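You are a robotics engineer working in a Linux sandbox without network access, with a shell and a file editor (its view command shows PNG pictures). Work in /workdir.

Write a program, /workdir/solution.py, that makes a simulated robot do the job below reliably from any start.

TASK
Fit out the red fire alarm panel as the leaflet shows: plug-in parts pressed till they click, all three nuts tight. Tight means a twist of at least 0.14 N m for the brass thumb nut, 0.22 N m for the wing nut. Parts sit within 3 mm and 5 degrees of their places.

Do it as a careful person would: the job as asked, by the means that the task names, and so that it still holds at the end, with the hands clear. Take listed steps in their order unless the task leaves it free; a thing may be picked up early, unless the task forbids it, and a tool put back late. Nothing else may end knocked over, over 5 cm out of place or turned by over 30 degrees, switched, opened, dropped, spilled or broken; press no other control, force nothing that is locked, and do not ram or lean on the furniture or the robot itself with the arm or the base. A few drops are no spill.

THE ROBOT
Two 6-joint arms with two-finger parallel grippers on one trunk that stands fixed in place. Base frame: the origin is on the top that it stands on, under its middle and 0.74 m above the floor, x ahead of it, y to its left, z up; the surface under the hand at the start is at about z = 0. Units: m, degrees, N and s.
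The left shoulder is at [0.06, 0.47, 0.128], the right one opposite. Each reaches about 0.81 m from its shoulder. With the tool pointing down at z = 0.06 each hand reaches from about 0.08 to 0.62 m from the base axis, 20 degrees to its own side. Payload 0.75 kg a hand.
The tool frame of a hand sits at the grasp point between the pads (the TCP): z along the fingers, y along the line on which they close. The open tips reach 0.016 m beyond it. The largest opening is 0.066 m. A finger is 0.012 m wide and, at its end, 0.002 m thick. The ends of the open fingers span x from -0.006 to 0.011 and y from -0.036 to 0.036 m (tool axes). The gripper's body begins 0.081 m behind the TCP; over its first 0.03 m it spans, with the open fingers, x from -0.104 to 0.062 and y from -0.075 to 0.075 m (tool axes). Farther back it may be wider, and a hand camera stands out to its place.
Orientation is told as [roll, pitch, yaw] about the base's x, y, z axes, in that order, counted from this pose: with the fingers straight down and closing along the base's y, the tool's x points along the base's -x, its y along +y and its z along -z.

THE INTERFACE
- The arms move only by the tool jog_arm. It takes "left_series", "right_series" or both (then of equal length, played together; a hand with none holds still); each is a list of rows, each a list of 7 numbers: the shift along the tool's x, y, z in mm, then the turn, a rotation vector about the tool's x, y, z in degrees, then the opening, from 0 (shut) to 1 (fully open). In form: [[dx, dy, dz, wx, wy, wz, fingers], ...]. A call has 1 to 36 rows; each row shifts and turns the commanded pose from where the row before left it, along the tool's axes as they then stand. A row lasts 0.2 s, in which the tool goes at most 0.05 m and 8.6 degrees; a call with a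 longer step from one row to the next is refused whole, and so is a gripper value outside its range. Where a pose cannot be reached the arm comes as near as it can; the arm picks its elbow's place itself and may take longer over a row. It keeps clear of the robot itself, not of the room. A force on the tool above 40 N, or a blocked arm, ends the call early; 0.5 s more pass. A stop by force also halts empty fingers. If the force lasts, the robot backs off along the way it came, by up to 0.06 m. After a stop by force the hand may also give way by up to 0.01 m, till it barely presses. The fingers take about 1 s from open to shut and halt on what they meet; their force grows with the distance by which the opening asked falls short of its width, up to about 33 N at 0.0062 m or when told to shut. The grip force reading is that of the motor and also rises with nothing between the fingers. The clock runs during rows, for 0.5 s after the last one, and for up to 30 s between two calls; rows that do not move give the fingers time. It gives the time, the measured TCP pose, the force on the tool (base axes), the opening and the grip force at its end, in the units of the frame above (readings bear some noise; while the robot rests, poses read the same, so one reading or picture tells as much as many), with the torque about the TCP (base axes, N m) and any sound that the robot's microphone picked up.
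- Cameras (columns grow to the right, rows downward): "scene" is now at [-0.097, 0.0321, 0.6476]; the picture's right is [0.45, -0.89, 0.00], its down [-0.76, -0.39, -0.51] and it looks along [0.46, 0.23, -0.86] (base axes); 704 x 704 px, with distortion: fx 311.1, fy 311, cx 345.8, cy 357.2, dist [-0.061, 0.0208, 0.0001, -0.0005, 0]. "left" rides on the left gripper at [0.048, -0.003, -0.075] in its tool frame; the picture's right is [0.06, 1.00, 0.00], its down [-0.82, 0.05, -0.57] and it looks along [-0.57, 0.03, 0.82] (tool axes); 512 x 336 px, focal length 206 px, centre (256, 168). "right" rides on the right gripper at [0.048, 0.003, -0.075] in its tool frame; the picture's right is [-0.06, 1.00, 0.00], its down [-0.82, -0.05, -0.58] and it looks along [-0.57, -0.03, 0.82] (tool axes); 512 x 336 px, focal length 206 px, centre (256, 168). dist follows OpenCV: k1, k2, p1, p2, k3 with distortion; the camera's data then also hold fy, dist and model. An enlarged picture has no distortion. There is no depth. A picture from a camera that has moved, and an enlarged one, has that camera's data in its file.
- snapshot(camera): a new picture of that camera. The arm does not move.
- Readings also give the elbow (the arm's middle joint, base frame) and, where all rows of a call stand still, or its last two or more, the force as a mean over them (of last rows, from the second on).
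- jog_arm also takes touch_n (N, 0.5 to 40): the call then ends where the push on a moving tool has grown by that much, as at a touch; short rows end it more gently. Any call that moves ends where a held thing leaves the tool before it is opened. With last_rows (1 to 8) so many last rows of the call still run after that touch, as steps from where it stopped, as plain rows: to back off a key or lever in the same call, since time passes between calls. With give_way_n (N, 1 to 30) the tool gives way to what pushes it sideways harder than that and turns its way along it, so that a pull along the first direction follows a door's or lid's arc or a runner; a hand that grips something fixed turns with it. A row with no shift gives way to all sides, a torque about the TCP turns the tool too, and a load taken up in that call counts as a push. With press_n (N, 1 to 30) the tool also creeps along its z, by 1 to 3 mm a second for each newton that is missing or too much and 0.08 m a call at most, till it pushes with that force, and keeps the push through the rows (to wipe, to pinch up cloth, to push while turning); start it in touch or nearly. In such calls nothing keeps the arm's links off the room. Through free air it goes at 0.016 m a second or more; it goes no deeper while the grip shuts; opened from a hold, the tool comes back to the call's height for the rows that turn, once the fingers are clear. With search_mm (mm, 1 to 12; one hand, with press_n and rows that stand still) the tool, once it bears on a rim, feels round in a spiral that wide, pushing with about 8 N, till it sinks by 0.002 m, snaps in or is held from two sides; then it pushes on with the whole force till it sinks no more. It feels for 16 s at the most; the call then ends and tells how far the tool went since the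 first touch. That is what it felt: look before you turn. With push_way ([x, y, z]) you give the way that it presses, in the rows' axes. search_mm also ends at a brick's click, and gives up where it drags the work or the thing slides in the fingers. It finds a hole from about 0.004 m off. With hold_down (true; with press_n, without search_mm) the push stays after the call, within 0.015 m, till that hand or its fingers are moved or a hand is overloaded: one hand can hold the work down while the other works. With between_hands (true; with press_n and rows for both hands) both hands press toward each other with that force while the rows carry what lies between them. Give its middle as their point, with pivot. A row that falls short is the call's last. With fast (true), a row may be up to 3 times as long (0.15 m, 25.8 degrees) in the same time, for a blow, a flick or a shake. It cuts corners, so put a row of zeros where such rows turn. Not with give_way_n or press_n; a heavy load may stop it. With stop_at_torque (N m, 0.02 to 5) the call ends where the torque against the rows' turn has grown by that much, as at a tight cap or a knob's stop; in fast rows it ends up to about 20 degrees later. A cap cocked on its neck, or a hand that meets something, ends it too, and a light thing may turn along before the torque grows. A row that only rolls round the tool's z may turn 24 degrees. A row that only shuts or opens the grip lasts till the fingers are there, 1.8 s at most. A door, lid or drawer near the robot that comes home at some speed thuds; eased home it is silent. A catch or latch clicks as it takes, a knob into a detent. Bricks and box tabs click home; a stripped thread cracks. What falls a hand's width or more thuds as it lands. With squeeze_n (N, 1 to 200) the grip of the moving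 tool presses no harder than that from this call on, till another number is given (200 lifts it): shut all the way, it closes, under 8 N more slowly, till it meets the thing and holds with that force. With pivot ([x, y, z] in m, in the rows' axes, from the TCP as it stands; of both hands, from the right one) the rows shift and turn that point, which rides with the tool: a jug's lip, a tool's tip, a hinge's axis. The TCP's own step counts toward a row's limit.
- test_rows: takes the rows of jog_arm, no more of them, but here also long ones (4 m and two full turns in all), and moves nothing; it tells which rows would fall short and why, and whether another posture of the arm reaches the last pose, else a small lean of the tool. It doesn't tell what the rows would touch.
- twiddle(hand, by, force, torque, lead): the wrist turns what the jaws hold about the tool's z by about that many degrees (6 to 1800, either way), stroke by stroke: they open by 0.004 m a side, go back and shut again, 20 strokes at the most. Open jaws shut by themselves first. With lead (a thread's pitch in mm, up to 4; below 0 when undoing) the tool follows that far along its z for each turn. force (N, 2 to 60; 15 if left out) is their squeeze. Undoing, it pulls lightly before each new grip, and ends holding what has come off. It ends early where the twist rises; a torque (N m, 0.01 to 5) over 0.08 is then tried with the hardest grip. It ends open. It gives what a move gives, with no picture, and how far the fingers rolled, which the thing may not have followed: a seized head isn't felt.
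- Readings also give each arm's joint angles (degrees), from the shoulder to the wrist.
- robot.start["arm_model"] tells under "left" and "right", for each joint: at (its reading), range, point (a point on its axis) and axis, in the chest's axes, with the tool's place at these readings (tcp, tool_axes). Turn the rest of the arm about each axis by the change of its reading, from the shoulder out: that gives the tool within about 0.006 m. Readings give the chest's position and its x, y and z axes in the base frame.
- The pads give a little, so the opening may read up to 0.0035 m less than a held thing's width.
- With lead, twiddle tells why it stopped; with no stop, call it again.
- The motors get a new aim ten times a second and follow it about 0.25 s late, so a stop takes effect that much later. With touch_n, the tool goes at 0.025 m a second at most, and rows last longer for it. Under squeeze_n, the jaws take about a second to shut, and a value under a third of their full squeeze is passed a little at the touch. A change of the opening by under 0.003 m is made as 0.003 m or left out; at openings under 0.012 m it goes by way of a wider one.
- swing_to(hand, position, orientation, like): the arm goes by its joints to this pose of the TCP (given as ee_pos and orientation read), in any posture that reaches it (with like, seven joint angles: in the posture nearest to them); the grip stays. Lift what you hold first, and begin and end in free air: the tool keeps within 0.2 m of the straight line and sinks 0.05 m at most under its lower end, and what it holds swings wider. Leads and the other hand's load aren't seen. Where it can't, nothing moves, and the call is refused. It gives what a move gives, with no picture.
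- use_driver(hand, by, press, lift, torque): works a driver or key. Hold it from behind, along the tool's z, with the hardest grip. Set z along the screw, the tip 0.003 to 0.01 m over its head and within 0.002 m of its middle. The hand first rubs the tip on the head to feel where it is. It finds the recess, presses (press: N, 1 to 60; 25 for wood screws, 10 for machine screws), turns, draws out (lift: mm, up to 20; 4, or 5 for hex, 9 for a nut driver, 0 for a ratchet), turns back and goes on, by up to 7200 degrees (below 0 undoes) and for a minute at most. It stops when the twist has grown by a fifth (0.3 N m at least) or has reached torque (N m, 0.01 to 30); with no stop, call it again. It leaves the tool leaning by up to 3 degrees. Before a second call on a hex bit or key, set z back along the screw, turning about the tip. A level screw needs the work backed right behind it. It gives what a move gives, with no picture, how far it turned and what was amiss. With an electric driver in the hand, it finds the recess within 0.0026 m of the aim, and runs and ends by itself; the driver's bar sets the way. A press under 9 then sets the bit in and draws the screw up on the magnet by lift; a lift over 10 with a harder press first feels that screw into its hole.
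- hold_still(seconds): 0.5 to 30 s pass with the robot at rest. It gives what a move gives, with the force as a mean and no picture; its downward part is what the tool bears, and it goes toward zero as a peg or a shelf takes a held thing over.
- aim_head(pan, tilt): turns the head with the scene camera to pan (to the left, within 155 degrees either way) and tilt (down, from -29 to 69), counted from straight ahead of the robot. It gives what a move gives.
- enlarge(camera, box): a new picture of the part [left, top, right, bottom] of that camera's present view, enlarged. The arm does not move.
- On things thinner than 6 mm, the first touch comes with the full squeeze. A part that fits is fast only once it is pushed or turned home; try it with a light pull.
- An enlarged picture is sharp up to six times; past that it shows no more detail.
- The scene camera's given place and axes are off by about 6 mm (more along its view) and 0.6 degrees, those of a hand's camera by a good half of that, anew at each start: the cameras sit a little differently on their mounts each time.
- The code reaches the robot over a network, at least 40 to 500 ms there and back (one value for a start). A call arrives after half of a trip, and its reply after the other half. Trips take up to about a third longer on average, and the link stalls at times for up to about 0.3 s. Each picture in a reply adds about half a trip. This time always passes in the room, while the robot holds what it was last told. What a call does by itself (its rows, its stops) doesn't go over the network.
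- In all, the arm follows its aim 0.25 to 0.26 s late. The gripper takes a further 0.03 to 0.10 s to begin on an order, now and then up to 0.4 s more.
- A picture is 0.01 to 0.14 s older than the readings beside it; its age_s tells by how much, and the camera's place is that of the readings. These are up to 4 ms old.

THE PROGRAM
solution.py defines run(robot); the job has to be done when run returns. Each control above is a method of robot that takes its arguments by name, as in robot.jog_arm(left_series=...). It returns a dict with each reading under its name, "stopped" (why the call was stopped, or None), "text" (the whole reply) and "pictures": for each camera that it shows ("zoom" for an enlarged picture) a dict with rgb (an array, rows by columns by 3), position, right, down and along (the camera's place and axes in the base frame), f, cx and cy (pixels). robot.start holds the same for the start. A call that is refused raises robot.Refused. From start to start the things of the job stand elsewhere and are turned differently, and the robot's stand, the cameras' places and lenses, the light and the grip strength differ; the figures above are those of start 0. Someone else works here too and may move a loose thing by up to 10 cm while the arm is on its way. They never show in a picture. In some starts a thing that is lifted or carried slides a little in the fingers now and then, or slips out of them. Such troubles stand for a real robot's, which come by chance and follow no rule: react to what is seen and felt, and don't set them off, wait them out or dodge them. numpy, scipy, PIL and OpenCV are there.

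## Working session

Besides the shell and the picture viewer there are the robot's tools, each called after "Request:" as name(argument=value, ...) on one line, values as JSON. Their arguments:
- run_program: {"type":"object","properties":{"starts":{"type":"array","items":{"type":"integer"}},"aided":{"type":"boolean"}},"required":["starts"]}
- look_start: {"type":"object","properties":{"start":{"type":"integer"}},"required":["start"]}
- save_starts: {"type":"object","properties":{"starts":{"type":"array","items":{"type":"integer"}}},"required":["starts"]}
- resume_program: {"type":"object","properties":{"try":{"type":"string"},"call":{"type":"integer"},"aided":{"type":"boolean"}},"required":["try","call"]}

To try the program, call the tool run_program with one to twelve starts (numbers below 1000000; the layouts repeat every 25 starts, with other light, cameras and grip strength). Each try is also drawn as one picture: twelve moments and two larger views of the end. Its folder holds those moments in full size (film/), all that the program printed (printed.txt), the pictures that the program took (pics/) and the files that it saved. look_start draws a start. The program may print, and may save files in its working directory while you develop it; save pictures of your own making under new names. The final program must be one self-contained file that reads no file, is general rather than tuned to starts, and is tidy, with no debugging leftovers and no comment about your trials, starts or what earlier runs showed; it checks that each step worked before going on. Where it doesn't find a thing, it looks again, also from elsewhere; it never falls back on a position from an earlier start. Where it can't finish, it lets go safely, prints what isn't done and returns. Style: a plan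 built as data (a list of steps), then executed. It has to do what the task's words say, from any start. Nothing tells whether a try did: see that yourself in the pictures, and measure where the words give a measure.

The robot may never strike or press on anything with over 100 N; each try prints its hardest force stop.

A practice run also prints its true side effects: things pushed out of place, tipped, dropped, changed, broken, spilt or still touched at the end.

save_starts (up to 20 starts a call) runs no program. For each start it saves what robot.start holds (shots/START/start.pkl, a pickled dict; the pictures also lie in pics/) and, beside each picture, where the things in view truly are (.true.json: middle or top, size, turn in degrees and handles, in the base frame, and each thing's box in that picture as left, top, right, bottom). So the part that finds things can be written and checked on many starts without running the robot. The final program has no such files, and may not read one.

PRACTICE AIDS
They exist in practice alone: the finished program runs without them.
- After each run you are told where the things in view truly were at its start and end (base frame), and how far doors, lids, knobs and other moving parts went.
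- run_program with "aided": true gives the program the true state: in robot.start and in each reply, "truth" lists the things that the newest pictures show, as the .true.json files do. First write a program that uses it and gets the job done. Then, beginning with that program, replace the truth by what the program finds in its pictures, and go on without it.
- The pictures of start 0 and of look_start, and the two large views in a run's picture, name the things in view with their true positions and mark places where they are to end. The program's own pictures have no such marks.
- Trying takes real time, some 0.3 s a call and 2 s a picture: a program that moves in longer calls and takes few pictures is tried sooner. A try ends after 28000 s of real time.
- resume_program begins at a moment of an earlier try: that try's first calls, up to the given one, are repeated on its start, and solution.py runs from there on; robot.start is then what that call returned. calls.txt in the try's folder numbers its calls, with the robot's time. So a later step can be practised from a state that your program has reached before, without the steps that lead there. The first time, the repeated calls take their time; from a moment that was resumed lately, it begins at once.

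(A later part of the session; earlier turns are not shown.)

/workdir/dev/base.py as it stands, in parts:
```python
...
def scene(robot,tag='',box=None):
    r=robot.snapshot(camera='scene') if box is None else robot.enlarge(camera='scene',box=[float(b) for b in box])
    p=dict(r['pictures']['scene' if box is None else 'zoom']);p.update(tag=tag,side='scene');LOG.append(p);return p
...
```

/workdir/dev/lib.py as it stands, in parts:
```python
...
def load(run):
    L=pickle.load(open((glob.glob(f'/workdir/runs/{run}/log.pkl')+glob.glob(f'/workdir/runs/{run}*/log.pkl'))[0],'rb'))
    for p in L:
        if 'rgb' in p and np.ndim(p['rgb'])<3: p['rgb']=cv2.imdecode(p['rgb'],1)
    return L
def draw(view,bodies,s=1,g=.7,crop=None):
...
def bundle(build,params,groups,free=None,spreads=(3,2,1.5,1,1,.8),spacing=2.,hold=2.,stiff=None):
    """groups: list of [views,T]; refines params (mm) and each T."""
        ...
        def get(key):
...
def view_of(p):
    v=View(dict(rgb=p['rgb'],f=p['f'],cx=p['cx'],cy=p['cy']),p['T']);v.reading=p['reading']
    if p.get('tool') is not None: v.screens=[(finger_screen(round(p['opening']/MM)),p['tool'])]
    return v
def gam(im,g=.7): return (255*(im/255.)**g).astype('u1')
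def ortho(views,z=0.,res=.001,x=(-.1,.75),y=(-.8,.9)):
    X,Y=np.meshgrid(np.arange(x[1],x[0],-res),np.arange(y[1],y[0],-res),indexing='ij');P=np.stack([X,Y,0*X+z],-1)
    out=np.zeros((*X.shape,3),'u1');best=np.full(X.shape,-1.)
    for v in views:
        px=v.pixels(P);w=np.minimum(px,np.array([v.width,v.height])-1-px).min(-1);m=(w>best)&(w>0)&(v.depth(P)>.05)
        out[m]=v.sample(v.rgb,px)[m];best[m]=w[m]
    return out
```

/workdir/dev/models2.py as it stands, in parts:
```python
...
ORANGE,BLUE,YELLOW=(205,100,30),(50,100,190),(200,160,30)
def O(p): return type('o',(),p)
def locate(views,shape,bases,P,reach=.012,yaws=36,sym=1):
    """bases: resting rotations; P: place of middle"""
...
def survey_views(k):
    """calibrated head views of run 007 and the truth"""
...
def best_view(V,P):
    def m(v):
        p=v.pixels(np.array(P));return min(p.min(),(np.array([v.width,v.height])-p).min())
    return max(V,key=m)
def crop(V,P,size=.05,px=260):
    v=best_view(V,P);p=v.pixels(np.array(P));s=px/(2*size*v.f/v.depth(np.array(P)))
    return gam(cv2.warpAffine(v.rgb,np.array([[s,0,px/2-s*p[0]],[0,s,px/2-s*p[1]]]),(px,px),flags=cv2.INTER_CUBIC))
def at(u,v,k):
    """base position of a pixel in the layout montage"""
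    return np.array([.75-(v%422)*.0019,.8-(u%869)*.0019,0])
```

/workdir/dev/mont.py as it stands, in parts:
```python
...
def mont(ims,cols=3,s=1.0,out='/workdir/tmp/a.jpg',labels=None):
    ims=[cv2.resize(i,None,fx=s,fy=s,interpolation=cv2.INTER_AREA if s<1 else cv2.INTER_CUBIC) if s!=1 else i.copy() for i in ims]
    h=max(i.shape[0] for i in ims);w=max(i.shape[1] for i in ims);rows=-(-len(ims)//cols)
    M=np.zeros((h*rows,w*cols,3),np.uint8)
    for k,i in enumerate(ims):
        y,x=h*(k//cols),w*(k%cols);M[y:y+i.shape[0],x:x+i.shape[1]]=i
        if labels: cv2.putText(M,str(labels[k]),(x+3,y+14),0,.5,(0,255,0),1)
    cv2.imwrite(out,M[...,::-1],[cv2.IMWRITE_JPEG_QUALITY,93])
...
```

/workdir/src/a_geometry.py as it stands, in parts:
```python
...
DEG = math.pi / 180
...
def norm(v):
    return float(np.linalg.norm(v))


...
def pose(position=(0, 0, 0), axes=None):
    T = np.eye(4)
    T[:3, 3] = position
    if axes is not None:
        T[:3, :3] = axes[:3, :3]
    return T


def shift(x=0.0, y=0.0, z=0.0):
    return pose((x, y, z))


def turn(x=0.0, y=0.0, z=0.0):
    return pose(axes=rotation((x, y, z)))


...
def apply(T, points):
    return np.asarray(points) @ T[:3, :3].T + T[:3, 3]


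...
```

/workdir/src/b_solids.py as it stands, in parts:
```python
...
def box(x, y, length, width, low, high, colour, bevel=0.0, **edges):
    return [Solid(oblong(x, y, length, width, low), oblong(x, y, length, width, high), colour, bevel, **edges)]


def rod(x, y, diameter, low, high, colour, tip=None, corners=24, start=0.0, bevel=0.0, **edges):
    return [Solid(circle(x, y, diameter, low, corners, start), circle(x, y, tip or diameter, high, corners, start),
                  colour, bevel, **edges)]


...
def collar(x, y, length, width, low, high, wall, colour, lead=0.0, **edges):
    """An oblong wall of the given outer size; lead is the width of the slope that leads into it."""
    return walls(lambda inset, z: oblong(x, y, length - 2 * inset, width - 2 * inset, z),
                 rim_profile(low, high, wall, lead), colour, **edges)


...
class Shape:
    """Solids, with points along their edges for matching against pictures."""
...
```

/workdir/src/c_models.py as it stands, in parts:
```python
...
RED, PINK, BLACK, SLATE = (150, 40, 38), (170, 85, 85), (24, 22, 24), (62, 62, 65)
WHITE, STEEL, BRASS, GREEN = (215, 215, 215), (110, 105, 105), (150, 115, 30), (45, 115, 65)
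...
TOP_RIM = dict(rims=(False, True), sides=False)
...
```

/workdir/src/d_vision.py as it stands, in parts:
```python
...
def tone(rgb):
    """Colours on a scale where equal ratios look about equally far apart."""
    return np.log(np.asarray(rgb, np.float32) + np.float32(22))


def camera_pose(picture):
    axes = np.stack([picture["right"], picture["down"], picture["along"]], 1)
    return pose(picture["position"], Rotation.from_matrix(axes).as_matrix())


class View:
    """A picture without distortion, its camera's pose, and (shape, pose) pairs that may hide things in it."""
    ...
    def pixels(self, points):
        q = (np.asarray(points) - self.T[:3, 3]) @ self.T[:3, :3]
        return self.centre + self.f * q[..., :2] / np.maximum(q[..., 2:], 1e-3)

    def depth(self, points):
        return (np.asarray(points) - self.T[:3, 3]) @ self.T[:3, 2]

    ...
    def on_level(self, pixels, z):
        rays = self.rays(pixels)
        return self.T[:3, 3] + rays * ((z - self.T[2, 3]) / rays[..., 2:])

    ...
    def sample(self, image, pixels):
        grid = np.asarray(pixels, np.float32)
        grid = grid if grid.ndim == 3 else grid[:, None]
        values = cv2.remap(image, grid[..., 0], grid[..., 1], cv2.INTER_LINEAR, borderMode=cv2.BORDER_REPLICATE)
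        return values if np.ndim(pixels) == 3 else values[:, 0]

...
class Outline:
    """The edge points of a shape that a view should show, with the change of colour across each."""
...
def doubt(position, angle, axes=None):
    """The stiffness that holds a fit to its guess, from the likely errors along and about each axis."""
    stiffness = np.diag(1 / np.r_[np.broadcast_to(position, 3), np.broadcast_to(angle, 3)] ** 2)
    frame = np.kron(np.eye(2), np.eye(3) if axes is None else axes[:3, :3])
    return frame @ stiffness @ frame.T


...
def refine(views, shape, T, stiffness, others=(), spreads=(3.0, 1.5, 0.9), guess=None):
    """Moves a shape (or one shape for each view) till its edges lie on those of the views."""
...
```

View /workdir/tmp/a.jpg

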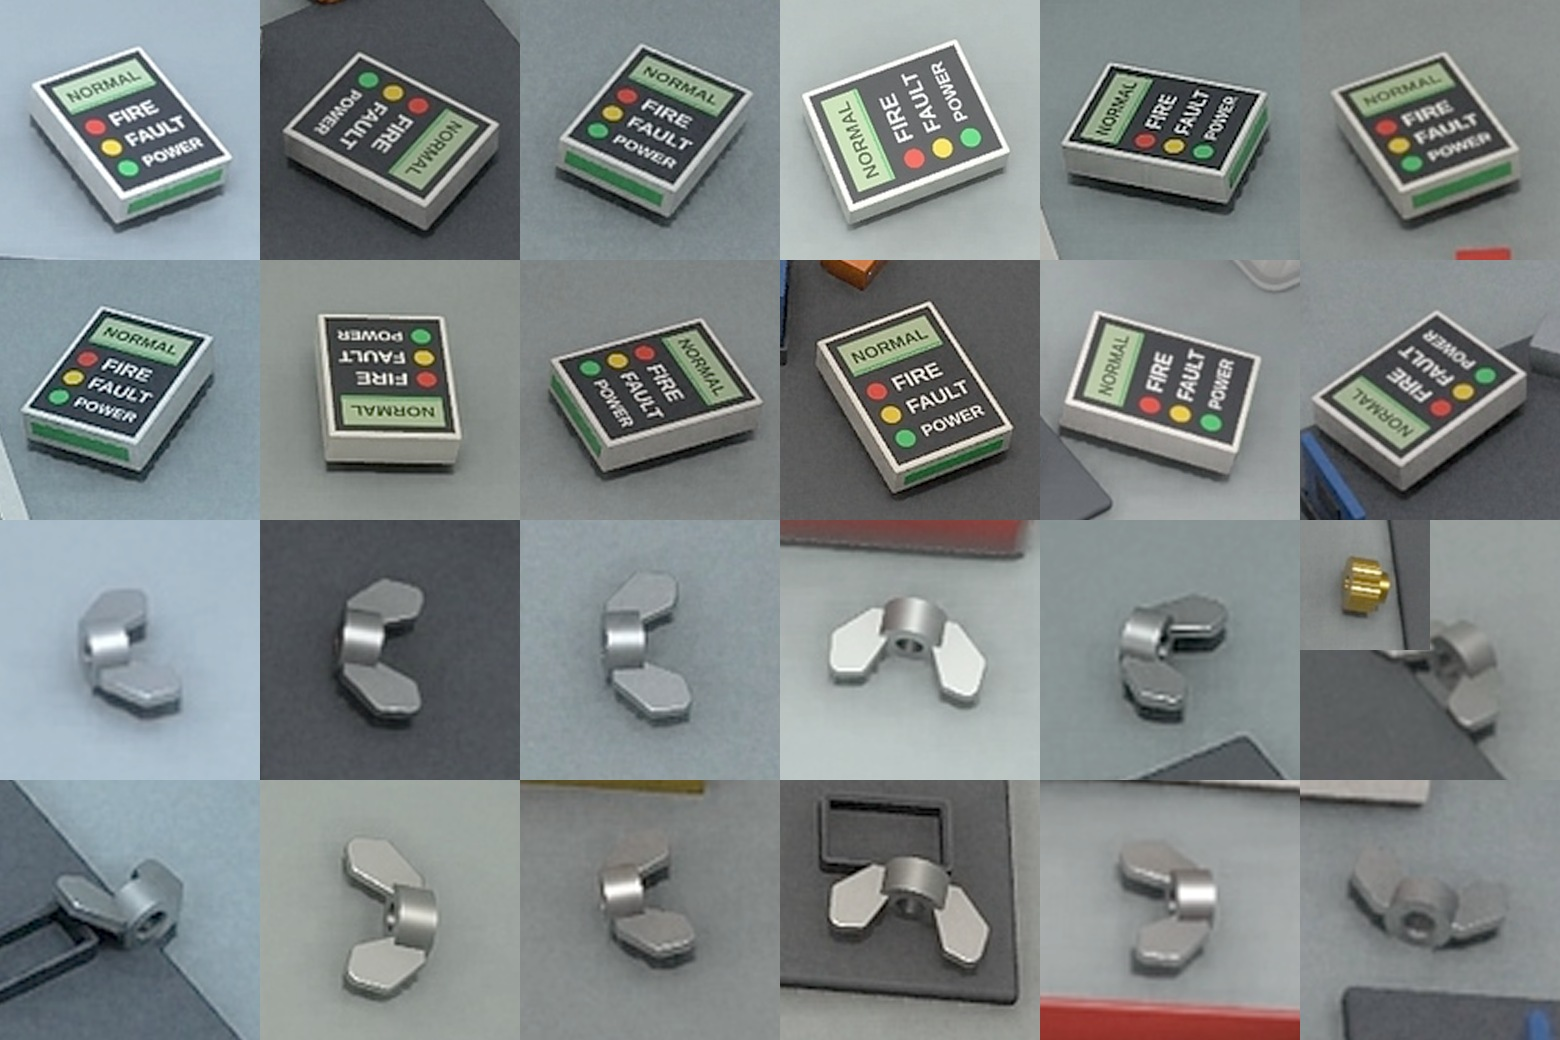

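```bash
cd /workdir && cat > tmp/a1.py <<'E'
exec(open('/workdir/dev/models2.py').read())
D={0:(490,105),1:(1450,180),2:(492,490),3:(1405,762),4:(575,912),5:(1457,910),6:(580,65),7:(1352,90),8:(480,515),9:(1312,612),10:(670,1112),11:(1453,988)}
def disp(p):
    g=O(p);t=g.z1
    S=box(0,0,g.l,g.w,g.z0,t,WHITE,.6)+box(0,0,g.fl,g.fw,t-1,t+.1,(45,45,47),**TOP_RIM)+box(0,g.py,g.pl,g.pw,t-1,t+.2,(130,180,125),**TOP_RIM)
    for k,c in enumerate(((200,55,50),YELLOW,(50,170,85))): S+=rod(g.lx,g.ly-k*g.lp,g.ld,t-1,t+.2,c,corners=10,**TOP_RIM)
    S+=box(0,-g.w/2,g.bl,.4,g.b0,g.b1,GREEN)
    return S
p=dict(l=46,w=60,z0=6,z1=20,fl=42,fw=56,py=17.5,pl=36,pw=14,lx=-14,ly=3,lp=11,ld=7.5,bl=36,b0=10,b1=16)
sh=Shape(disp(p),2);G=[]
for k in range(12):
    V=[v for v in survey_views(k)[0] if v.tag=='tile'];P=at(*D[k],k);v=best_view(V,P);z=.013+(.006 if k in(1,9,11) else 0)
    P=v.on_level(v.pixels(P),z);G.append([[v],locate([v],sh,[np.eye(4)],P,yaws=60)])
p=bundle(disp,p,G,spacing=1.5,stiff=np.diag(1/np.array([.01,.01,.0002,.01,.01,.1])**2))
ims=[draw(g[0][0],[(Shape(disp(p),1.5),g[1])],crop=290,s=2) for g in G[:6]]
A=load('013_start1');V=[view_of(q) for q in A[44:53]];sh=Shape(disp(p),2)
T=max((refine(V,sh,shift(0,0,dz)@G[1][1],doubt(.004,.03),spreads=(7,4,2,1.2)) for dz in(-.006,-.003,0,.003)),key=lambda f:f.score);print(T.score,T.T[:3,3]*1000,G[1][1][:3,3]*1000)
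g=[[V,T.T]];p2=bundle(disp,dict(p),g,spacing=1.5);print(g[0][1][:3,3]*1000)
ims+=[draw(v,[(Shape(disp(p2),1.5),g[0][1])],crop=290,s=1.2) for v in V[:8] if len(Outline(v,sh,g[0][1]).points)>30][:6]
mont(ims,6)
E
time python3 tmp/a1.py | grep -v ^score
```

```text
l=48.24(0.11) w=63.65(0.13) z0=5.35(0.96) z1=19.08(0.94) fl=43.09(0.12) fw=58.38(0.14) py=18.82 pl=36.86(0.19) pw=14.41(0.11) lx=-13.97(0.10) ly=2.38(0.15) lp=11.19(0.12) ld=7.33(0.14) bl=40.05(0.35) b0=9.63(0.96) b1=18.74(0.94)
0.35421058988851584 [ 387.35  -289.545    7.187] [ 384.372 -291.21    13.832]
l=45.01(0.32) w=63.65(1.29) z0=6.32(1.05) z1=18.48(1.03) fl=44.11(0.36) fw=59.19(1.29) py=20.30(1.07) pl=36.89(1.91) pw=13.67(1.81) lx=-14.95(0.22) ly=2.51(0.97) lp=11.21(0.45) ld=6.61(0.33) bl=38.44(0.62) b0=10.24(1.06) b1=17.76(1.05)
[ 387.814 -288.38     6.247]
real	0m10.735s
user	0m10.203s
sys	0m0.520s
```

View /workdir/tmp/a.jpg

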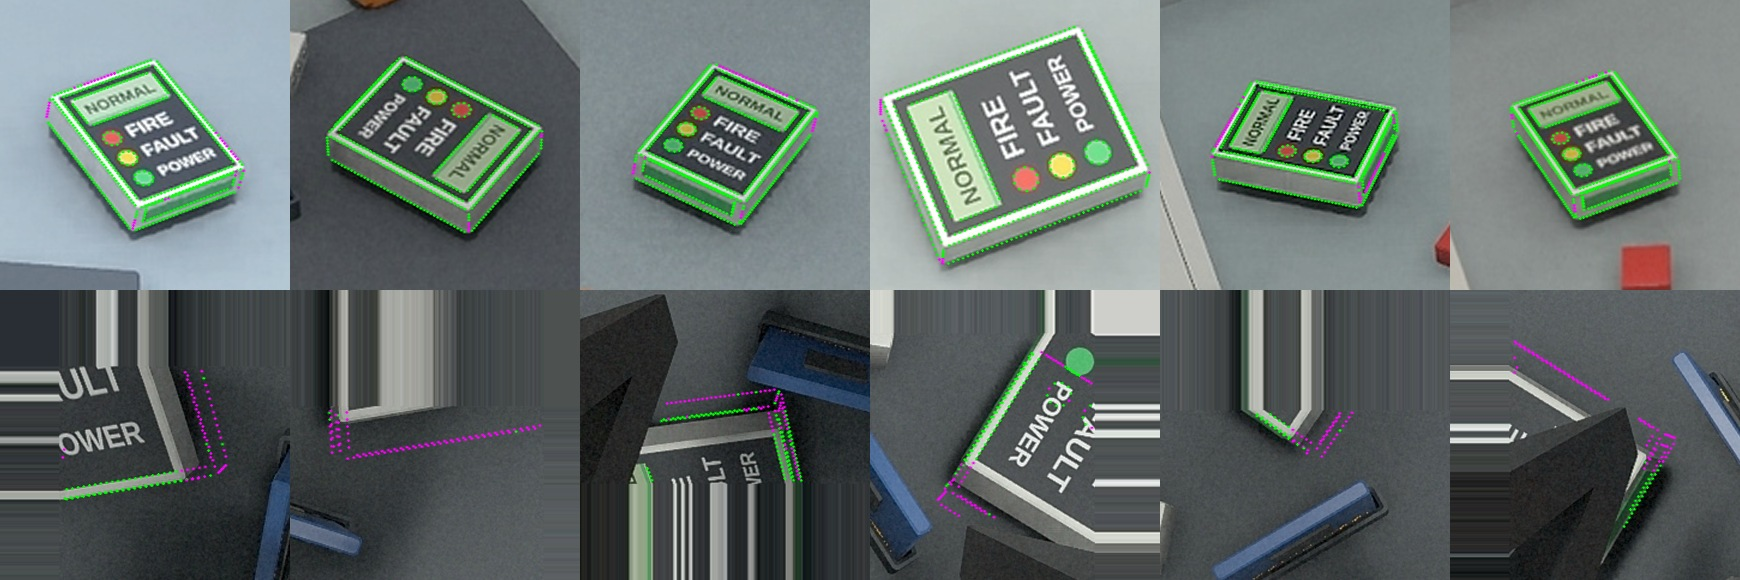

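```bash
cd /workdir && python3 - <<'E'
s=open('tmp/a1.py').read()
s=s.replace("p=dict(l=46,w=60,z0=6,z1=20,fl=42,fw=56,py=17.5,pl=36,pw=14,lx=-14,ly=3,lp=11,ld=7.5,bl=36,b0=10,b1=16)","p=dict(l=48.6,w=64.2,z0=6,z1=20,fl=43.5,fw=59,py=19,pl=37.2,pw=14.5,lx=-14.1,ly=2.4,lp=11.3,ld=7.4,bl=40,b0=10,b1=18)")
s=s.replace("T=max((refine(V,sh,shift(0,0,dz)@G[1][1],doubt(.004,.03),spreads=(7,4,2,1.2)) for dz in(-.006,-.003,0,.003)),key=lambda f:f.score)","T=max((refine(V,sh,shift(dx,dy,dz)@G[1][1],doubt(.004,.03),spreads=(7,4,2,1.2)) for dz in(-.004,0,.004) for dx in(-.003,.003) for dy in(-.003,.003)),key=lambda f:f.score)")
s=s.replace("ims=[draw(g[0][0],[(Shape(disp(p),1.5),g[1])],crop=290,s=2) for g in G[:6]]","ims=[];print([round(g[1][2,3]*1000,1) for g in G])")
open('tmp/a1.py','w').write(s)
E
time python3 tmp/a1.py | grep -v ^score
```

```text
l=48.80(0.11) w=64.40(0.13) z0=5.72(0.96) z1=19.55(0.94) fl=43.55(0.12) fw=59.43(0.15) py=19.20 pl=37.27(0.19) pw=14.68(0.11) lx=-14.11(0.10) ly=2.45(0.15) lp=11.40(0.12) ld=7.43(0.14) bl=40.25(0.34) b0=10.00(0.96) b1=18.97(0.94)
[np.float64(0.5), np.float64(6.3), np.float64(-0.4), np.float64(0.4), np.float64(-0.1), np.float64(0.2), np.float64(0.1), np.float64(0.4), np.float64(-0.4), np.float64(5.6), np.float64(1.6), np.float64(7.0)]
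0.6822008709616534 [ 391.035 -297.818    7.18 ] [ 389.712 -294.219    6.278]
l=48.69(0.63) w=64.35(1.34) z0=5.46(1.04) z1=18.92(1.04) fl=43.72(0.63) fw=59.59(1.34) py=19.44(1.07) pl=37.27(2.00) pw=14.56(1.81) lx=-15.16(0.38) ly=2.46(1.79) lp=11.37(0.94) ld=7.72(0.33) bl=39.98(0.72) b0=9.90(1.07) b1=19.97(1.14)
[ 390.981 -297.495    7.346]
real	0m10.685s
user	0m10.213s
sys	0m0.472s
```

View /workdir/tmp/a.jpg

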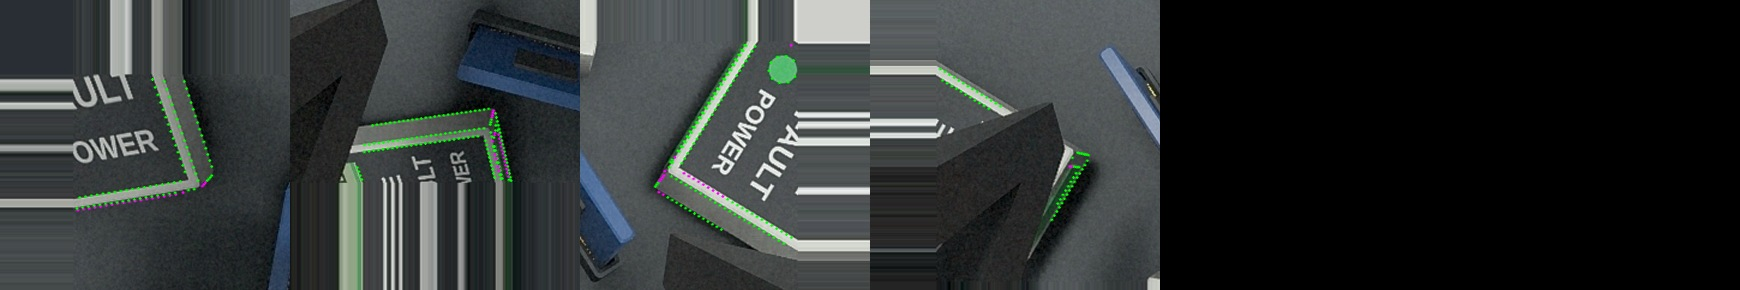

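```bash
cd /workdir && cat > tmp/a1.py <<'E'
exec(open('/workdir/dev/models2.py').read())
k=8;V,truth,case=survey_views(k);L=load(f'007_start{k}');E=np.load(f'tmp/head{k}.npy')
def undist(p,k):
    import json
    d=json.load(open(sorted(glob.glob(f'/workdir/runs/007_start{k}/pics/*scene.json'))[0])) if 'dist' not in p else p
    K=np.array([[p['f'],0,p['cx']-.5],[0,d.get('fy',p['f']),p['cy']-.5],[0,0,1]]);K2=K.copy();K2[1,1]=p['f']
    return View({**p,'rgb':cv2.undistort(p['rgb'],K,np.array(d['dist'],float),None,K2)},camera_pose(p)@np.load(f'/workdir/tmp/head{k}.npy'))
S=[undist(p,k) for p in L if p.get('tag')=='s'];T=[v for v in V if v.tag=='tile']
pickle.dump((S,T),open('tmp/v8.pkl','wb'))
mont([gam(S[1].rgb),gam(S[2].rgb),gam(T[8].rgb),gam(T[9].rgb)],2)
E
time python3 tmp/a1.py
```

```text
real	0m0.888s
user	0m0.755s
sys	0m0.128s
```

View /workdir/tmp/a.jpg

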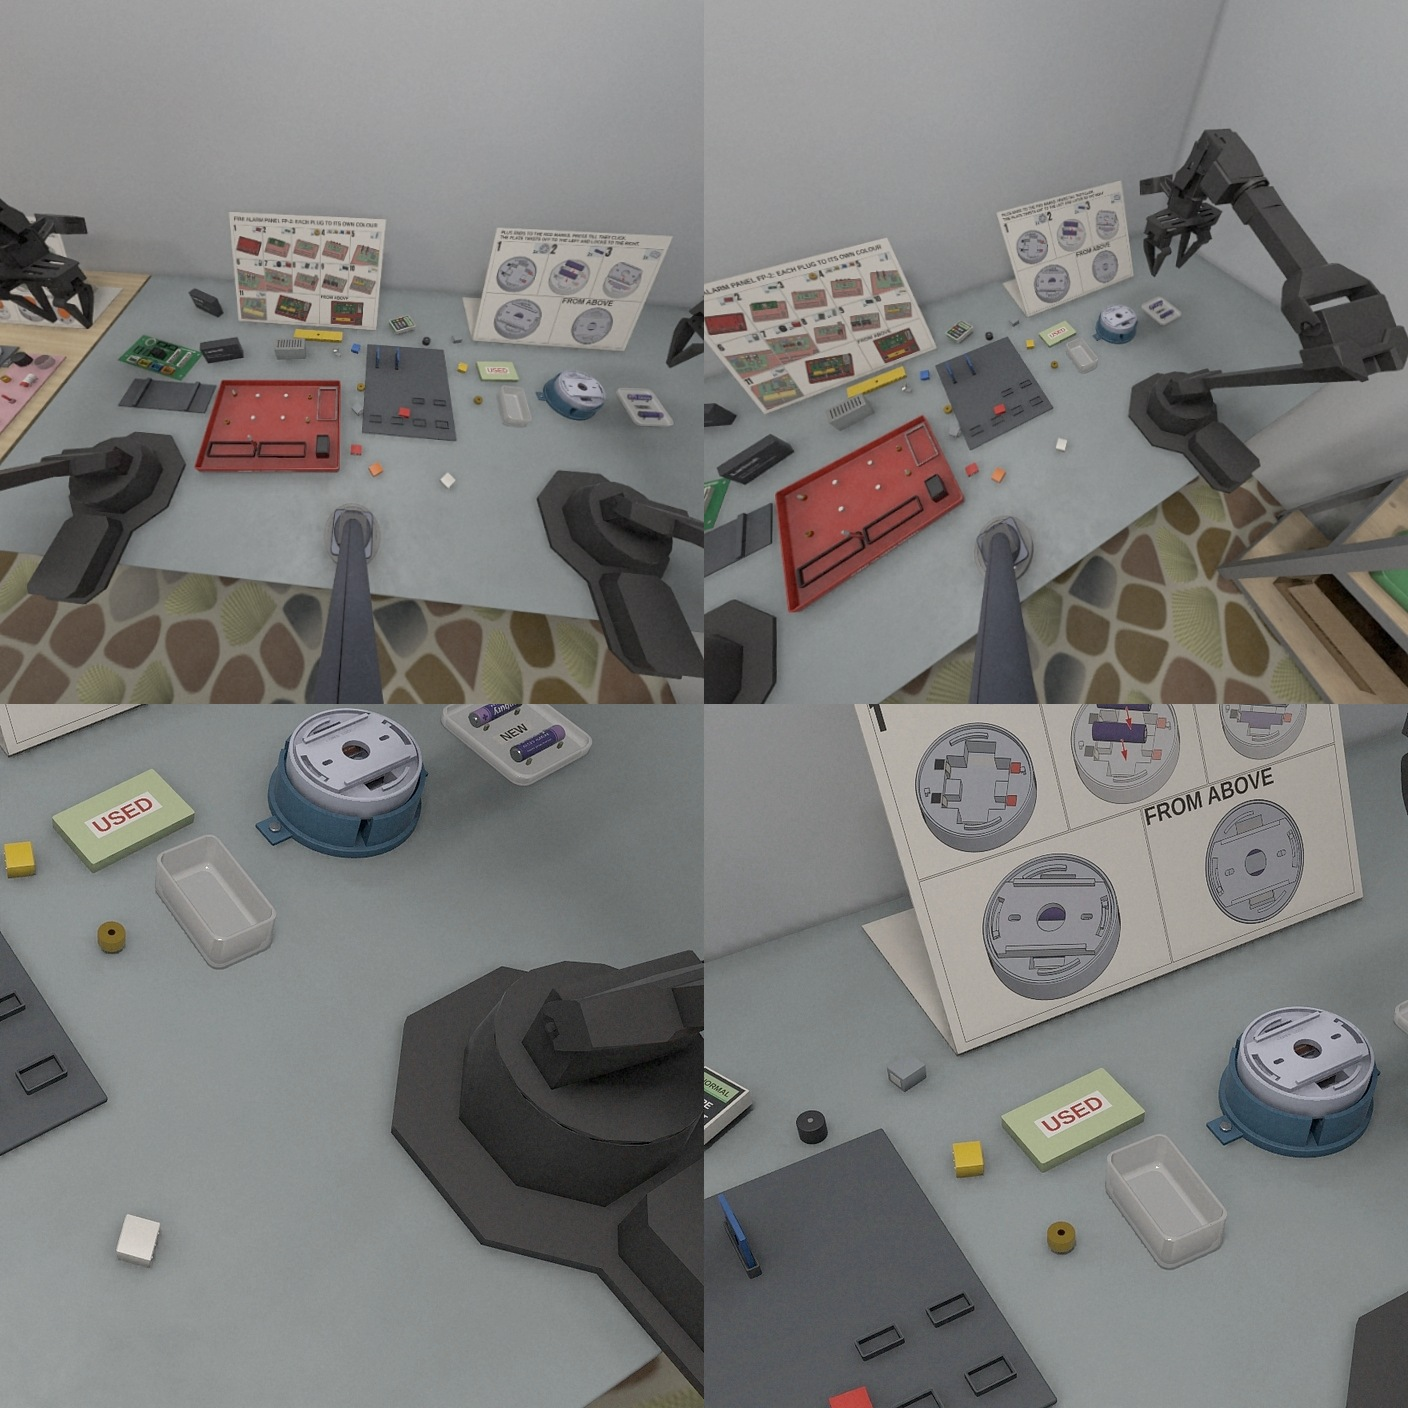

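```bash
cd /workdir && cat > tmp/a1.py <<'E'
exec(open('/workdir/dev/models2.py').read())
from scipy.optimize import least_squares
S,T=pickle.load(open('tmp/v8.pkl','rb'))
def stand(v,px):
    def pts(p):
        x,y,w,h,a,yaw=p;return apply(pose((x,y,0))@turn(z=yaw),[(0,w/2,0),(0,-w/2,0),(h*math.sin(a),w/2,h*math.cos(a)),(h*math.sin(a),-w/2,h*math.cos(a))])
    r=least_squares(lambda p:(v.pixels(pts(p))-px).ravel(),[.55,0,.4,.3,.3,0]);print(r.x[:4],r.x[4:]/DEG,np.abs(r.fun).max())
stand(S[1],np.array([(243,328),(377,330),(229,212),(386,219)]));stand(S[1],np.array([(473,341),(626,350),(496,228),(672,236)]))
v=T[9]
def up(v,b,t):
    B=v.on_level(np.array(b,float),0);zs=np.linspace(0,.2,401);d=[norm(v.pixels(B+[0,0,z])-t) for z in zs];return B,zs[np.argmin(d)],min(d)
o=np.array([704,704])
print('used',up(v,np.array((1044,1175))-o,np.array((1040,1166))-o),v.on_level(np.array([(1002,1122),(1104,1068),(1144,1112),(1040,1166)])-o,.012))
print('bin',up(v,np.array((1168,1270))-o,np.array((1168,1247))-o),v.on_level(np.array([(1103,1163),(1168,1132),(1230,1214),(1165,1250)])-o,.032))
print('alarm base',v.on_level(np.array([(1300,1157),(1218,1100),(1374,1115),(1207,1128)])-o,0),[v.on_level(np.array([1308,1048])-o,z) for z in(.04,.06,.08)])
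print('foot2',v.on_level(np.array([(862,927),(957,1054),(1362,897)])-o,0),'wall',v.on_level(np.array([(704,962),(900,900)])-o,0))
print('mat',v.on_level(np.array([(882,1129),(1057,1402)])-o,.006))
v=T[8];o=np.array([0,704])
print('plate',v.on_level(np.array([(391,1130),(405,1020),(502,966),(480,1243),(597,1268)])-o,.01),'tray',v.on_level(np.array([(441,718),(517,787),(592,742)])-o,.01))
print('drum',v.on_level(np.array([(460,1100),(520,1182),(610,1205)])-o,.01))
v=S[1];print('pole',v.on_level(np.array([(356,504),(328,535),(382,535)]),0),'table edge',v.on_level(np.array([(150,277),(0,470),(200,560),(560,597)]),0))
print(S[2].on_level(np.array([(1185-704,215),(1300-704,400)]),0))
E
time python3 tmp/a1.py
```

```text
[0.525 0.163 0.405 0.308] [27.179  2.642] 1.4160791802217716
[ 0.525 -0.535  0.431  0.303] [31.208  0.731] 0.14692224053573
used (array([ 0.376, -0.314,  0.   ]), np.float64(0.0105), 4.0918169696402344) [[ 0.429 -0.308  0.012]
 [ 0.44  -0.406  0.012]
 [ 0.384 -0.408  0.012]
 [ 0.377 -0.311  0.012]]
bin (array([ 0.258, -0.347,  0.   ]), np.float64(0.0265), 3.665132745198972) [[ 0.342 -0.343  0.032]
 [ 0.344 -0.401  0.032]
 [ 0.259 -0.396  0.032]
 [ 0.256 -0.339  0.032]]
alarm base [[ 0.296 -0.492  0.   ]
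 [ 0.375 -0.473  0.   ]
 [ 0.302 -0.57   0.   ]
 [ 0.355 -0.448  0.   ]] [array([ 0.358, -0.539,  0.04 ]), array([ 0.343, -0.522,  0.06 ]), array([ 0.328, -0.506,  0.08 ])]
foot2 [[ 0.711 -0.316  0.   ]
 [ 0.523 -0.317  0.   ]
 [ 0.523 -0.741  0.   ]] wall [[ 0.735 -0.176  0.   ]
 [ 0.73  -0.363  0.   ]]
mat [[ 0.473 -0.227  0.006]
 [ 0.205 -0.225  0.006]]
plate [[ 0.097 -0.369  0.01 ]
 [ 0.156 -0.429  0.01 ]
 [ 0.157 -0.517  0.01 ]
 [ 0.013 -0.367  0.01 ]
 [-0.032 -0.416  0.01 ]] tray [[ 0.375 -0.648  0.01 ]
 [ 0.283 -0.648  0.01 ]
 [ 0.291 -0.737  0.01 ]]
drum [[ 0.091 -0.421  0.01 ]
 [ 0.03  -0.415  0.01 ]
 [-0.008 -0.452  0.01 ]]
pole [[ 0.057 -0.008  0.   ]
 [-0.002  0.042  0.   ]
 [ 0.007 -0.06   0.   ]] table edge [[ 0.72   0.762 -0.   ]
 [ 0.055  0.753  0.   ]
 [-0.061  0.267  0.   ]
 [-0.057 -0.365  0.   ]]
[[ 0.752 -1.231  0.   ]
 [-0.081 -0.779  0.   ]]
real	0m0.761s
user	0m0.641s
sys	0m0.087s
```

```bash
cd /workdir
cat > tmp/a1.py <<'E'
exec(open('/workdir/dev/models2.py').read())
import collections
D={0:(490,105),1:(1450,180),2:(492,490),3:(1405,762),4:(575,912),5:(1457,910),6:(580,65),7:(1352,90),8:(480,515),9:(1312,612),10:(670,1112),11:(1453,988)}
Wn={0:(424,72),1:(1390,207),2:(575,730),3:(1286,704),4:(646,968),5:(1516,1050),6:(646,231),7:(1400,292),8:(383,583),9:(1343,696),10:(487,977),11:(1386,971)}
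Bz={0:(418,196),1:(1506,186),2:(577,641),3:(1214,721),4:(527,1066),5:(1484,1082),6:(553,236),7:(1116,309),8:(517,548),9:(1206,551),10:(533,1164),11:(1505,1068)}
Nt={0:[(506,259),(421,327)],1:[(1357,129),(1430,335)],2:[(513,560),(353,749)],3:[(1481,667),(1199,752)],4:[(578,1089),(426,1155)],5:[(1392,1082),(1509,1117)],6:[(518,124),(478,326)],7:[(1192,127),(1365,372)],8:[(421,641),(577,648)],9:[(1349,537),(1244,793)],10:[(632,1009),(583,1152)],11:[(1371,1017),(1476,1051)]}
Us={0:(558,174),1:(1557,173),2:(610,593),3:(1505,596),4:(718,1017),5:(1584,1015),6:(718,170),7:(1428,173),8:(613,597),9:(1426,597),10:(714,1018),11:(1562,1016)}
extra={k:{'display':[at(*D[k],k)],'wing nut':[at(*Wn[k],k)],'buzzer':[at(*Bz[k],k)],'thumb nut':[at(*p,k) for p in Nt[k]],'used':[at(*Us[k],k)]} for k in range(12)}
pickle.dump(extra,open('dev/extra.pkl','wb'))
S=collections.defaultdict(list)
for k in range(12):
    V,truth,case=survey_views(k);V=[v for v in V if v.tag=='tile']
    M=ortho(V,res=.004,x=(.05,.6),y=(-.5,.6));tab=tone(np.median(M.reshape(-1,3),0));print(k,np.median(M.reshape(-1,3),0),end=' ')
    it=[(t['name'],np.array(t['centre']),min(max(t['size'])*.3,.02)) for t in truth if 'case' not in t['name']]+[(n,p,.006 if n!='display' else .02) for n,ps in extra[k].items() for p in ps]
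    it+=[('case',apply(case,[-.02,.04,.006]),.03),('mat',apply(case,[.31,.01,.006]),.02),('leaflet',np.array([.54,Us[k][0]%869*-.0019+.8+.54,0]),.004),('used2',extra[k]['used'][0]+[.018,0,0],.004)]
    for n,P,r in it:
        v=best_view(V,P);g=np.linspace(-1,1,7)*(r if 'card' not in n and 'strap' not in n else .002)*v.f/v.depth(P);px=v.pixels(P)+np.stack(np.meshgrid(g,g),-1)
        t=np.median(v.sample(v.tones,px).reshape(-1,3),0)-tab;S[n].append((t.mean(),t[0]-t[1],t[1]-t[2]))
print()
for n,a in S.items():
    a=np.array(a);print(f'{n:24s}',*[np.round(np.percentile(a[:,i],[0,15,50,85,100]),2) for i in range(3)])
E
time python3 tmp/a1.py
```

```text
0 [146. 157. 171.] 1 [88. 92. 92.] 2 [100. 106. 108.] 3 [138. 143. 139.] 4 [101. 108. 105.] 5 [110. 110. 105.] 6 [109. 126. 133.] 7 [115. 115. 108.] 8 [97. 96. 94.] 9 [113. 109. 103.] 10 [130. 130. 128.] 11 [103. 103. 104.] 
main circuit board       [-1.24 -1.13 -0.92 -0.76 -0.57] [-0.5  -0.45 -0.27 -0.21 -0.18] [0.04 0.08 0.19 0.26 0.31]
standby battery          [-1.17 -1.11 -0.98 -0.74 -0.7 ] [-0.06 -0.04 -0.03 -0.    0.02] [-0.05 -0.04 -0.04 -0.02  0.  ]
power supply             [-0.38 -0.36 -0.25 -0.06  0.31] [-0.06 -0.04 -0.03 -0.    0.02] [-0.01 -0.01 -0.    0.    0.01]
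yellow battery strap     [-0.85 -0.47 -0.04 -0.    0.02] [0.07 0.17 0.17 0.19 0.2 ] [0.42 0.77 0.94 0.98 0.99]
orange terminal plug     [-0.25 -0.21 -0.14  0.03  0.12] [0.51 0.54 0.6  0.61 0.63] [0.37 0.5  0.68 0.75 0.83]
blue terminal plug       [-0.33 -0.23 -0.17 -0.07  0.02] [-0.44 -0.43 -0.39 -0.33 -0.24] [-0.55 -0.53 -0.51 -0.45 -0.41]
yellow terminal plug     [-0.03  0.    0.07  0.15  0.18] [0.14 0.17 0.18 0.19 0.2 ] [0.75 0.82 1.01 1.1  1.12]
white terminal plug      [0.36 0.38 0.48 0.54 0.56] [0.01 0.02 0.03 0.04 0.06] [0.01 0.02 0.02 0.04 0.08]
blue zone card           [-1.25 -1.04 -0.78 -0.37 -0.34] [-0.35 -0.33 -0.26 -0.03  0.05] [-0.47 -0.41 -0.34 -0.1  -0.08]
grey relay               [-0.18  0.01  0.11  0.18  0.21] [-0.04 -0.03 -0.03 -0.01 -0.01] [-0.06 -0.05 -0.04 -0.03 -0.03]
red fuse carrier         [-0.52 -0.43 -0.29 -0.14  0.02] [0.66 0.84 1.02 1.1  1.14] [-0.01  0.03  0.05  0.07  0.08]
display                  [-0.54 -0.42 -0.34 -0.25 -0.23] [-0.18 -0.12 -0.06  0.02  0.04] [0.03 0.08 0.12 0.19 0.27]
wing nut                 [-0.65 -0.51 -0.25 -0.17 -0.05] [-0.05 -0.04 -0.03 -0.01 -0.  ] [-0.06 -0.03 -0.01  0.    0.02]
buzzer                   [-0.77 -0.74 -0.67 -0.59 -0.47] [-0.01 -0.    0.    0.01  0.02] [-0.04 -0.04 -0.03 -0.02 -0.02]
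thumb nut                [-0.59 -0.53 -0.36  0.05  0.44] [0.07 0.16 0.21 0.22 0.24] [0.59 0.7  0.74 0.84 0.85]
used                     [0.12 0.15 0.24 0.27 0.27] [0.13 0.17 0.21 0.27 0.34] [0.02 0.02 0.04 0.06 0.06]
case                     [-0.36 -0.35 -0.28 -0.27 -0.25] [0.79 0.79 0.81 0.85 0.87] [0.03 0.03 0.04 0.05 0.06]
mat                      [-0.48 -0.47 -0.44 -0.43 -0.42] [-0.05 -0.04 -0.03 -0.01  0.  ] [-0.06 -0.06 -0.05 -0.04 -0.04]
leaflet                  [-0.37 -0.31 -0.22 -0.13  0.16] [-0.06 -0.05 -0.04 -0.03  0.04] [-0.02 -0.02 -0.01  0.01  0.09]
used2                    [0.19 0.2  0.25 0.26 0.26] [-0.07 -0.06 -0.06 -0.05 -0.04] [0.22 0.23 0.24 0.25 0.25]
round buzzer             [-0.8  -0.75 -0.68 -0.62 -0.57] [-0.01 -0.01  0.01  0.02  0.02] [-0.04 -0.04 -0.03 -0.02 -0.02]
real	0m3.322s
user	0m2.870s
sys	0m0.226s
```

```bash
cd /workdir && cat > tmp/a1.py <<'E'
exec(open('/workdir/dev/models2.py').read())
extra=pickle.load(open('dev/extra.pkl','rb'));ims=[]
SV={k:survey_views(k) for k in(0,2,3,5,8,9,10,11)}
tiles=lambda k:[v for v in SV[k][0] if v.tag=='tile']
def nut(p):
    g=O(p);return rod(0,0,20,g.n,g.h,BRASS)+rod(0,0,g.nd,0,g.n,BRASS,corners=16)+rod(0,0,5.5,-.02,g.h+.02,(40,30,10),corners=12,sides=False)
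p=dict(n=4,h=16,nd=10);v=best_view(tiles(5),extra[5]['thumb nut'][0]);P=v.on_level(v.pixels(extra[5]['thumb nut'][0]),.01)
G=[[[v],locate([v],Shape(nut(p),1),[turn(x=90*DEG)],P,yaws=48)]];p=bundle(nut,p,G,spacing=1.,stiff=np.diag(1/np.array([.01,.01,.0002,.01,.01,.1])**2));ims.append(draw(v,[(Shape(nut(p),1),G[0][1])],s=5,crop=290))
def T_of(t): return pose((*t['centre'][:2],t['foot_top_z'][0]))@turn(z=t['yaw']*DEG)
def groups(name,sh):
    G=[]
    for k in SV:
        t=[t for t in SV[k][1] if t['name']==name][0];V=[v for v in SV[k][0] if v.tag==name][:1]
        if V: G.append([V,refine(V,sh,T_of(t),doubt([.003,.003,.0005],.01),spreads=(6,3,1.5)).T])
    return G
def psu(p):
    g=O(p);S=box(0,0,g.l,g.w,0,g.h,(130,132,132),.5)
    for k in range(-4,5): S+=box(0,k*g.p,g.sl,g.sw,g.h-1,g.h+.1,(50,50,50),**TOP_RIM)
    return S
p=dict(l=38,w=80,h=46,p=7.8,sl=27,sw=2.6);G=groups('power supply',Shape(psu(p),2));p=bundle(psu,p,G,stiff=doubt([.01,.01,.0002],.01));ims.append(draw(G[0][0][0],[(Shape(psu(p)),G[0][1])],crop=290,s=.7))
def strap(p):
    g=O(p);return box(0,0,g.l,g.w,12-g.t,12,YELLOW)+box(0,(g.w-g.lip)/2,g.l,g.lip,0,12-g.t,YELLOW)+box(0,-(g.w-g.lip)/2,g.l,g.lip,0,12-g.t,YELLOW)+rod(0,0,g.d,11,12.05,(40,35,15),corners=12,**TOP_RIM)
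p=dict(l=140,w=33,t=3.5,lip=3,d=7.5);G=groups('yellow battery strap',Shape(strap(p),2));p=bundle(strap,p,G,stiff=doubt([.01,.01,.0002],.01))
V=[v for v in survey_views(6)[0] if v.tag=='yellow battery strap'];ims.append(crop(V,[.475,.255,.006],.03,290))
def mat(p):
    g=O(p);S=box(0,0,g.l,g.w,0,6,(75,78,82),1)
    for k in range(4): S+=collar(g.x0+k*g.px,g.y0,g.a,g.b,6,g.h,g.wall,(BLACK,SLATE))
    for k in range(2): S+=collar(g.x1+k*g.px,g.y1,g.a,g.c,6,g.h,g.wall,(BLACK,SLATE))
    for k in range(2): S+=collar(g.x0+k*g.px,g.y2,8.6,49.7,6,15.7,1.3,(BLACK,SLATE))
    return S
p=dict(l=215,w=268,x0=-78,y0=-96,px=52,a=29,b=18,c=15,x1=26,y1=-38,h=11,wall=1.7,y2=86);G=[];sh=Shape(mat(p),3)
for k in(3,8,9,11):
    c=np.mean([t['centre'] for t in SV[k][1] if 'card' in t['name']],0);T=pose((c[0]-.086,c[1]-.052,0))@turn(z=-90*DEG);v=best_view(tiles(k),T[:3,3])
    G.append([[v],refine([v],sh,T,doubt([.005,.005,.0005],.01),spreads=(9,6,3,1.5)).T])
p=bundle(mat,p,G,stiff=doubt([.01,.01,.0002],.01),spreads=(5,3,2,1.5,1,1),hold=4);ims.append(draw(G[1][0][0],[(Shape(mat(p)),G[1][1])],crop=290,s=.7))
for k,n in((8,'grey relay'),(2,'grey relay'),(9,'red fuse carrier'),(0,'red fuse carrier'),(11,'red fuse carrier'),(5,'red fuse carrier'),(2,'red fuse carrier'),(9,'grey relay')):
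    ims.append(np.hstack([crop([v for v in SV[k][0] if v.tag in(n,'tile')],t['centre'],.02,145) for t in SV[k][1] if t['name']==n]))
mont(ims[:4]+[np.vstack(ims[4:6]),np.vstack(ims[6:8]),np.vstack(ims[8:10]),np.vstack(ims[10:12])],4,1.3)
E
time python3 tmp/a1.py
```

```text
score 0.54 middle [ 291.757 -190.761   10.076] axes z [-0.005  0.998 -0.065]
n=3.68(0.52) h=14.34(0.46) nd=10.30(1.13)
l=37.64 w=79.70 h=47.12(0.11) p=7.50 sl=25.93(0.11) sw=2.75
l=139.89 w=32.44 t=0.99(0.46) lip=1.23(0.40) d=7.48(0.14)
l=215.78(0.09) w=268.27(0.36) x0=-78.44(0.08) y0=-99.14(0.18) px=51.94 a=27.92(0.11) b=16.08(0.09) c=13.03(0.12) x1=25.33(0.10) y1=-41.29(0.14) h=11.09(0.12) wall=-0.06 y2=75.01(0.18)
real	0m5.514s
user	0m4.940s
sys	0m0.536s
```

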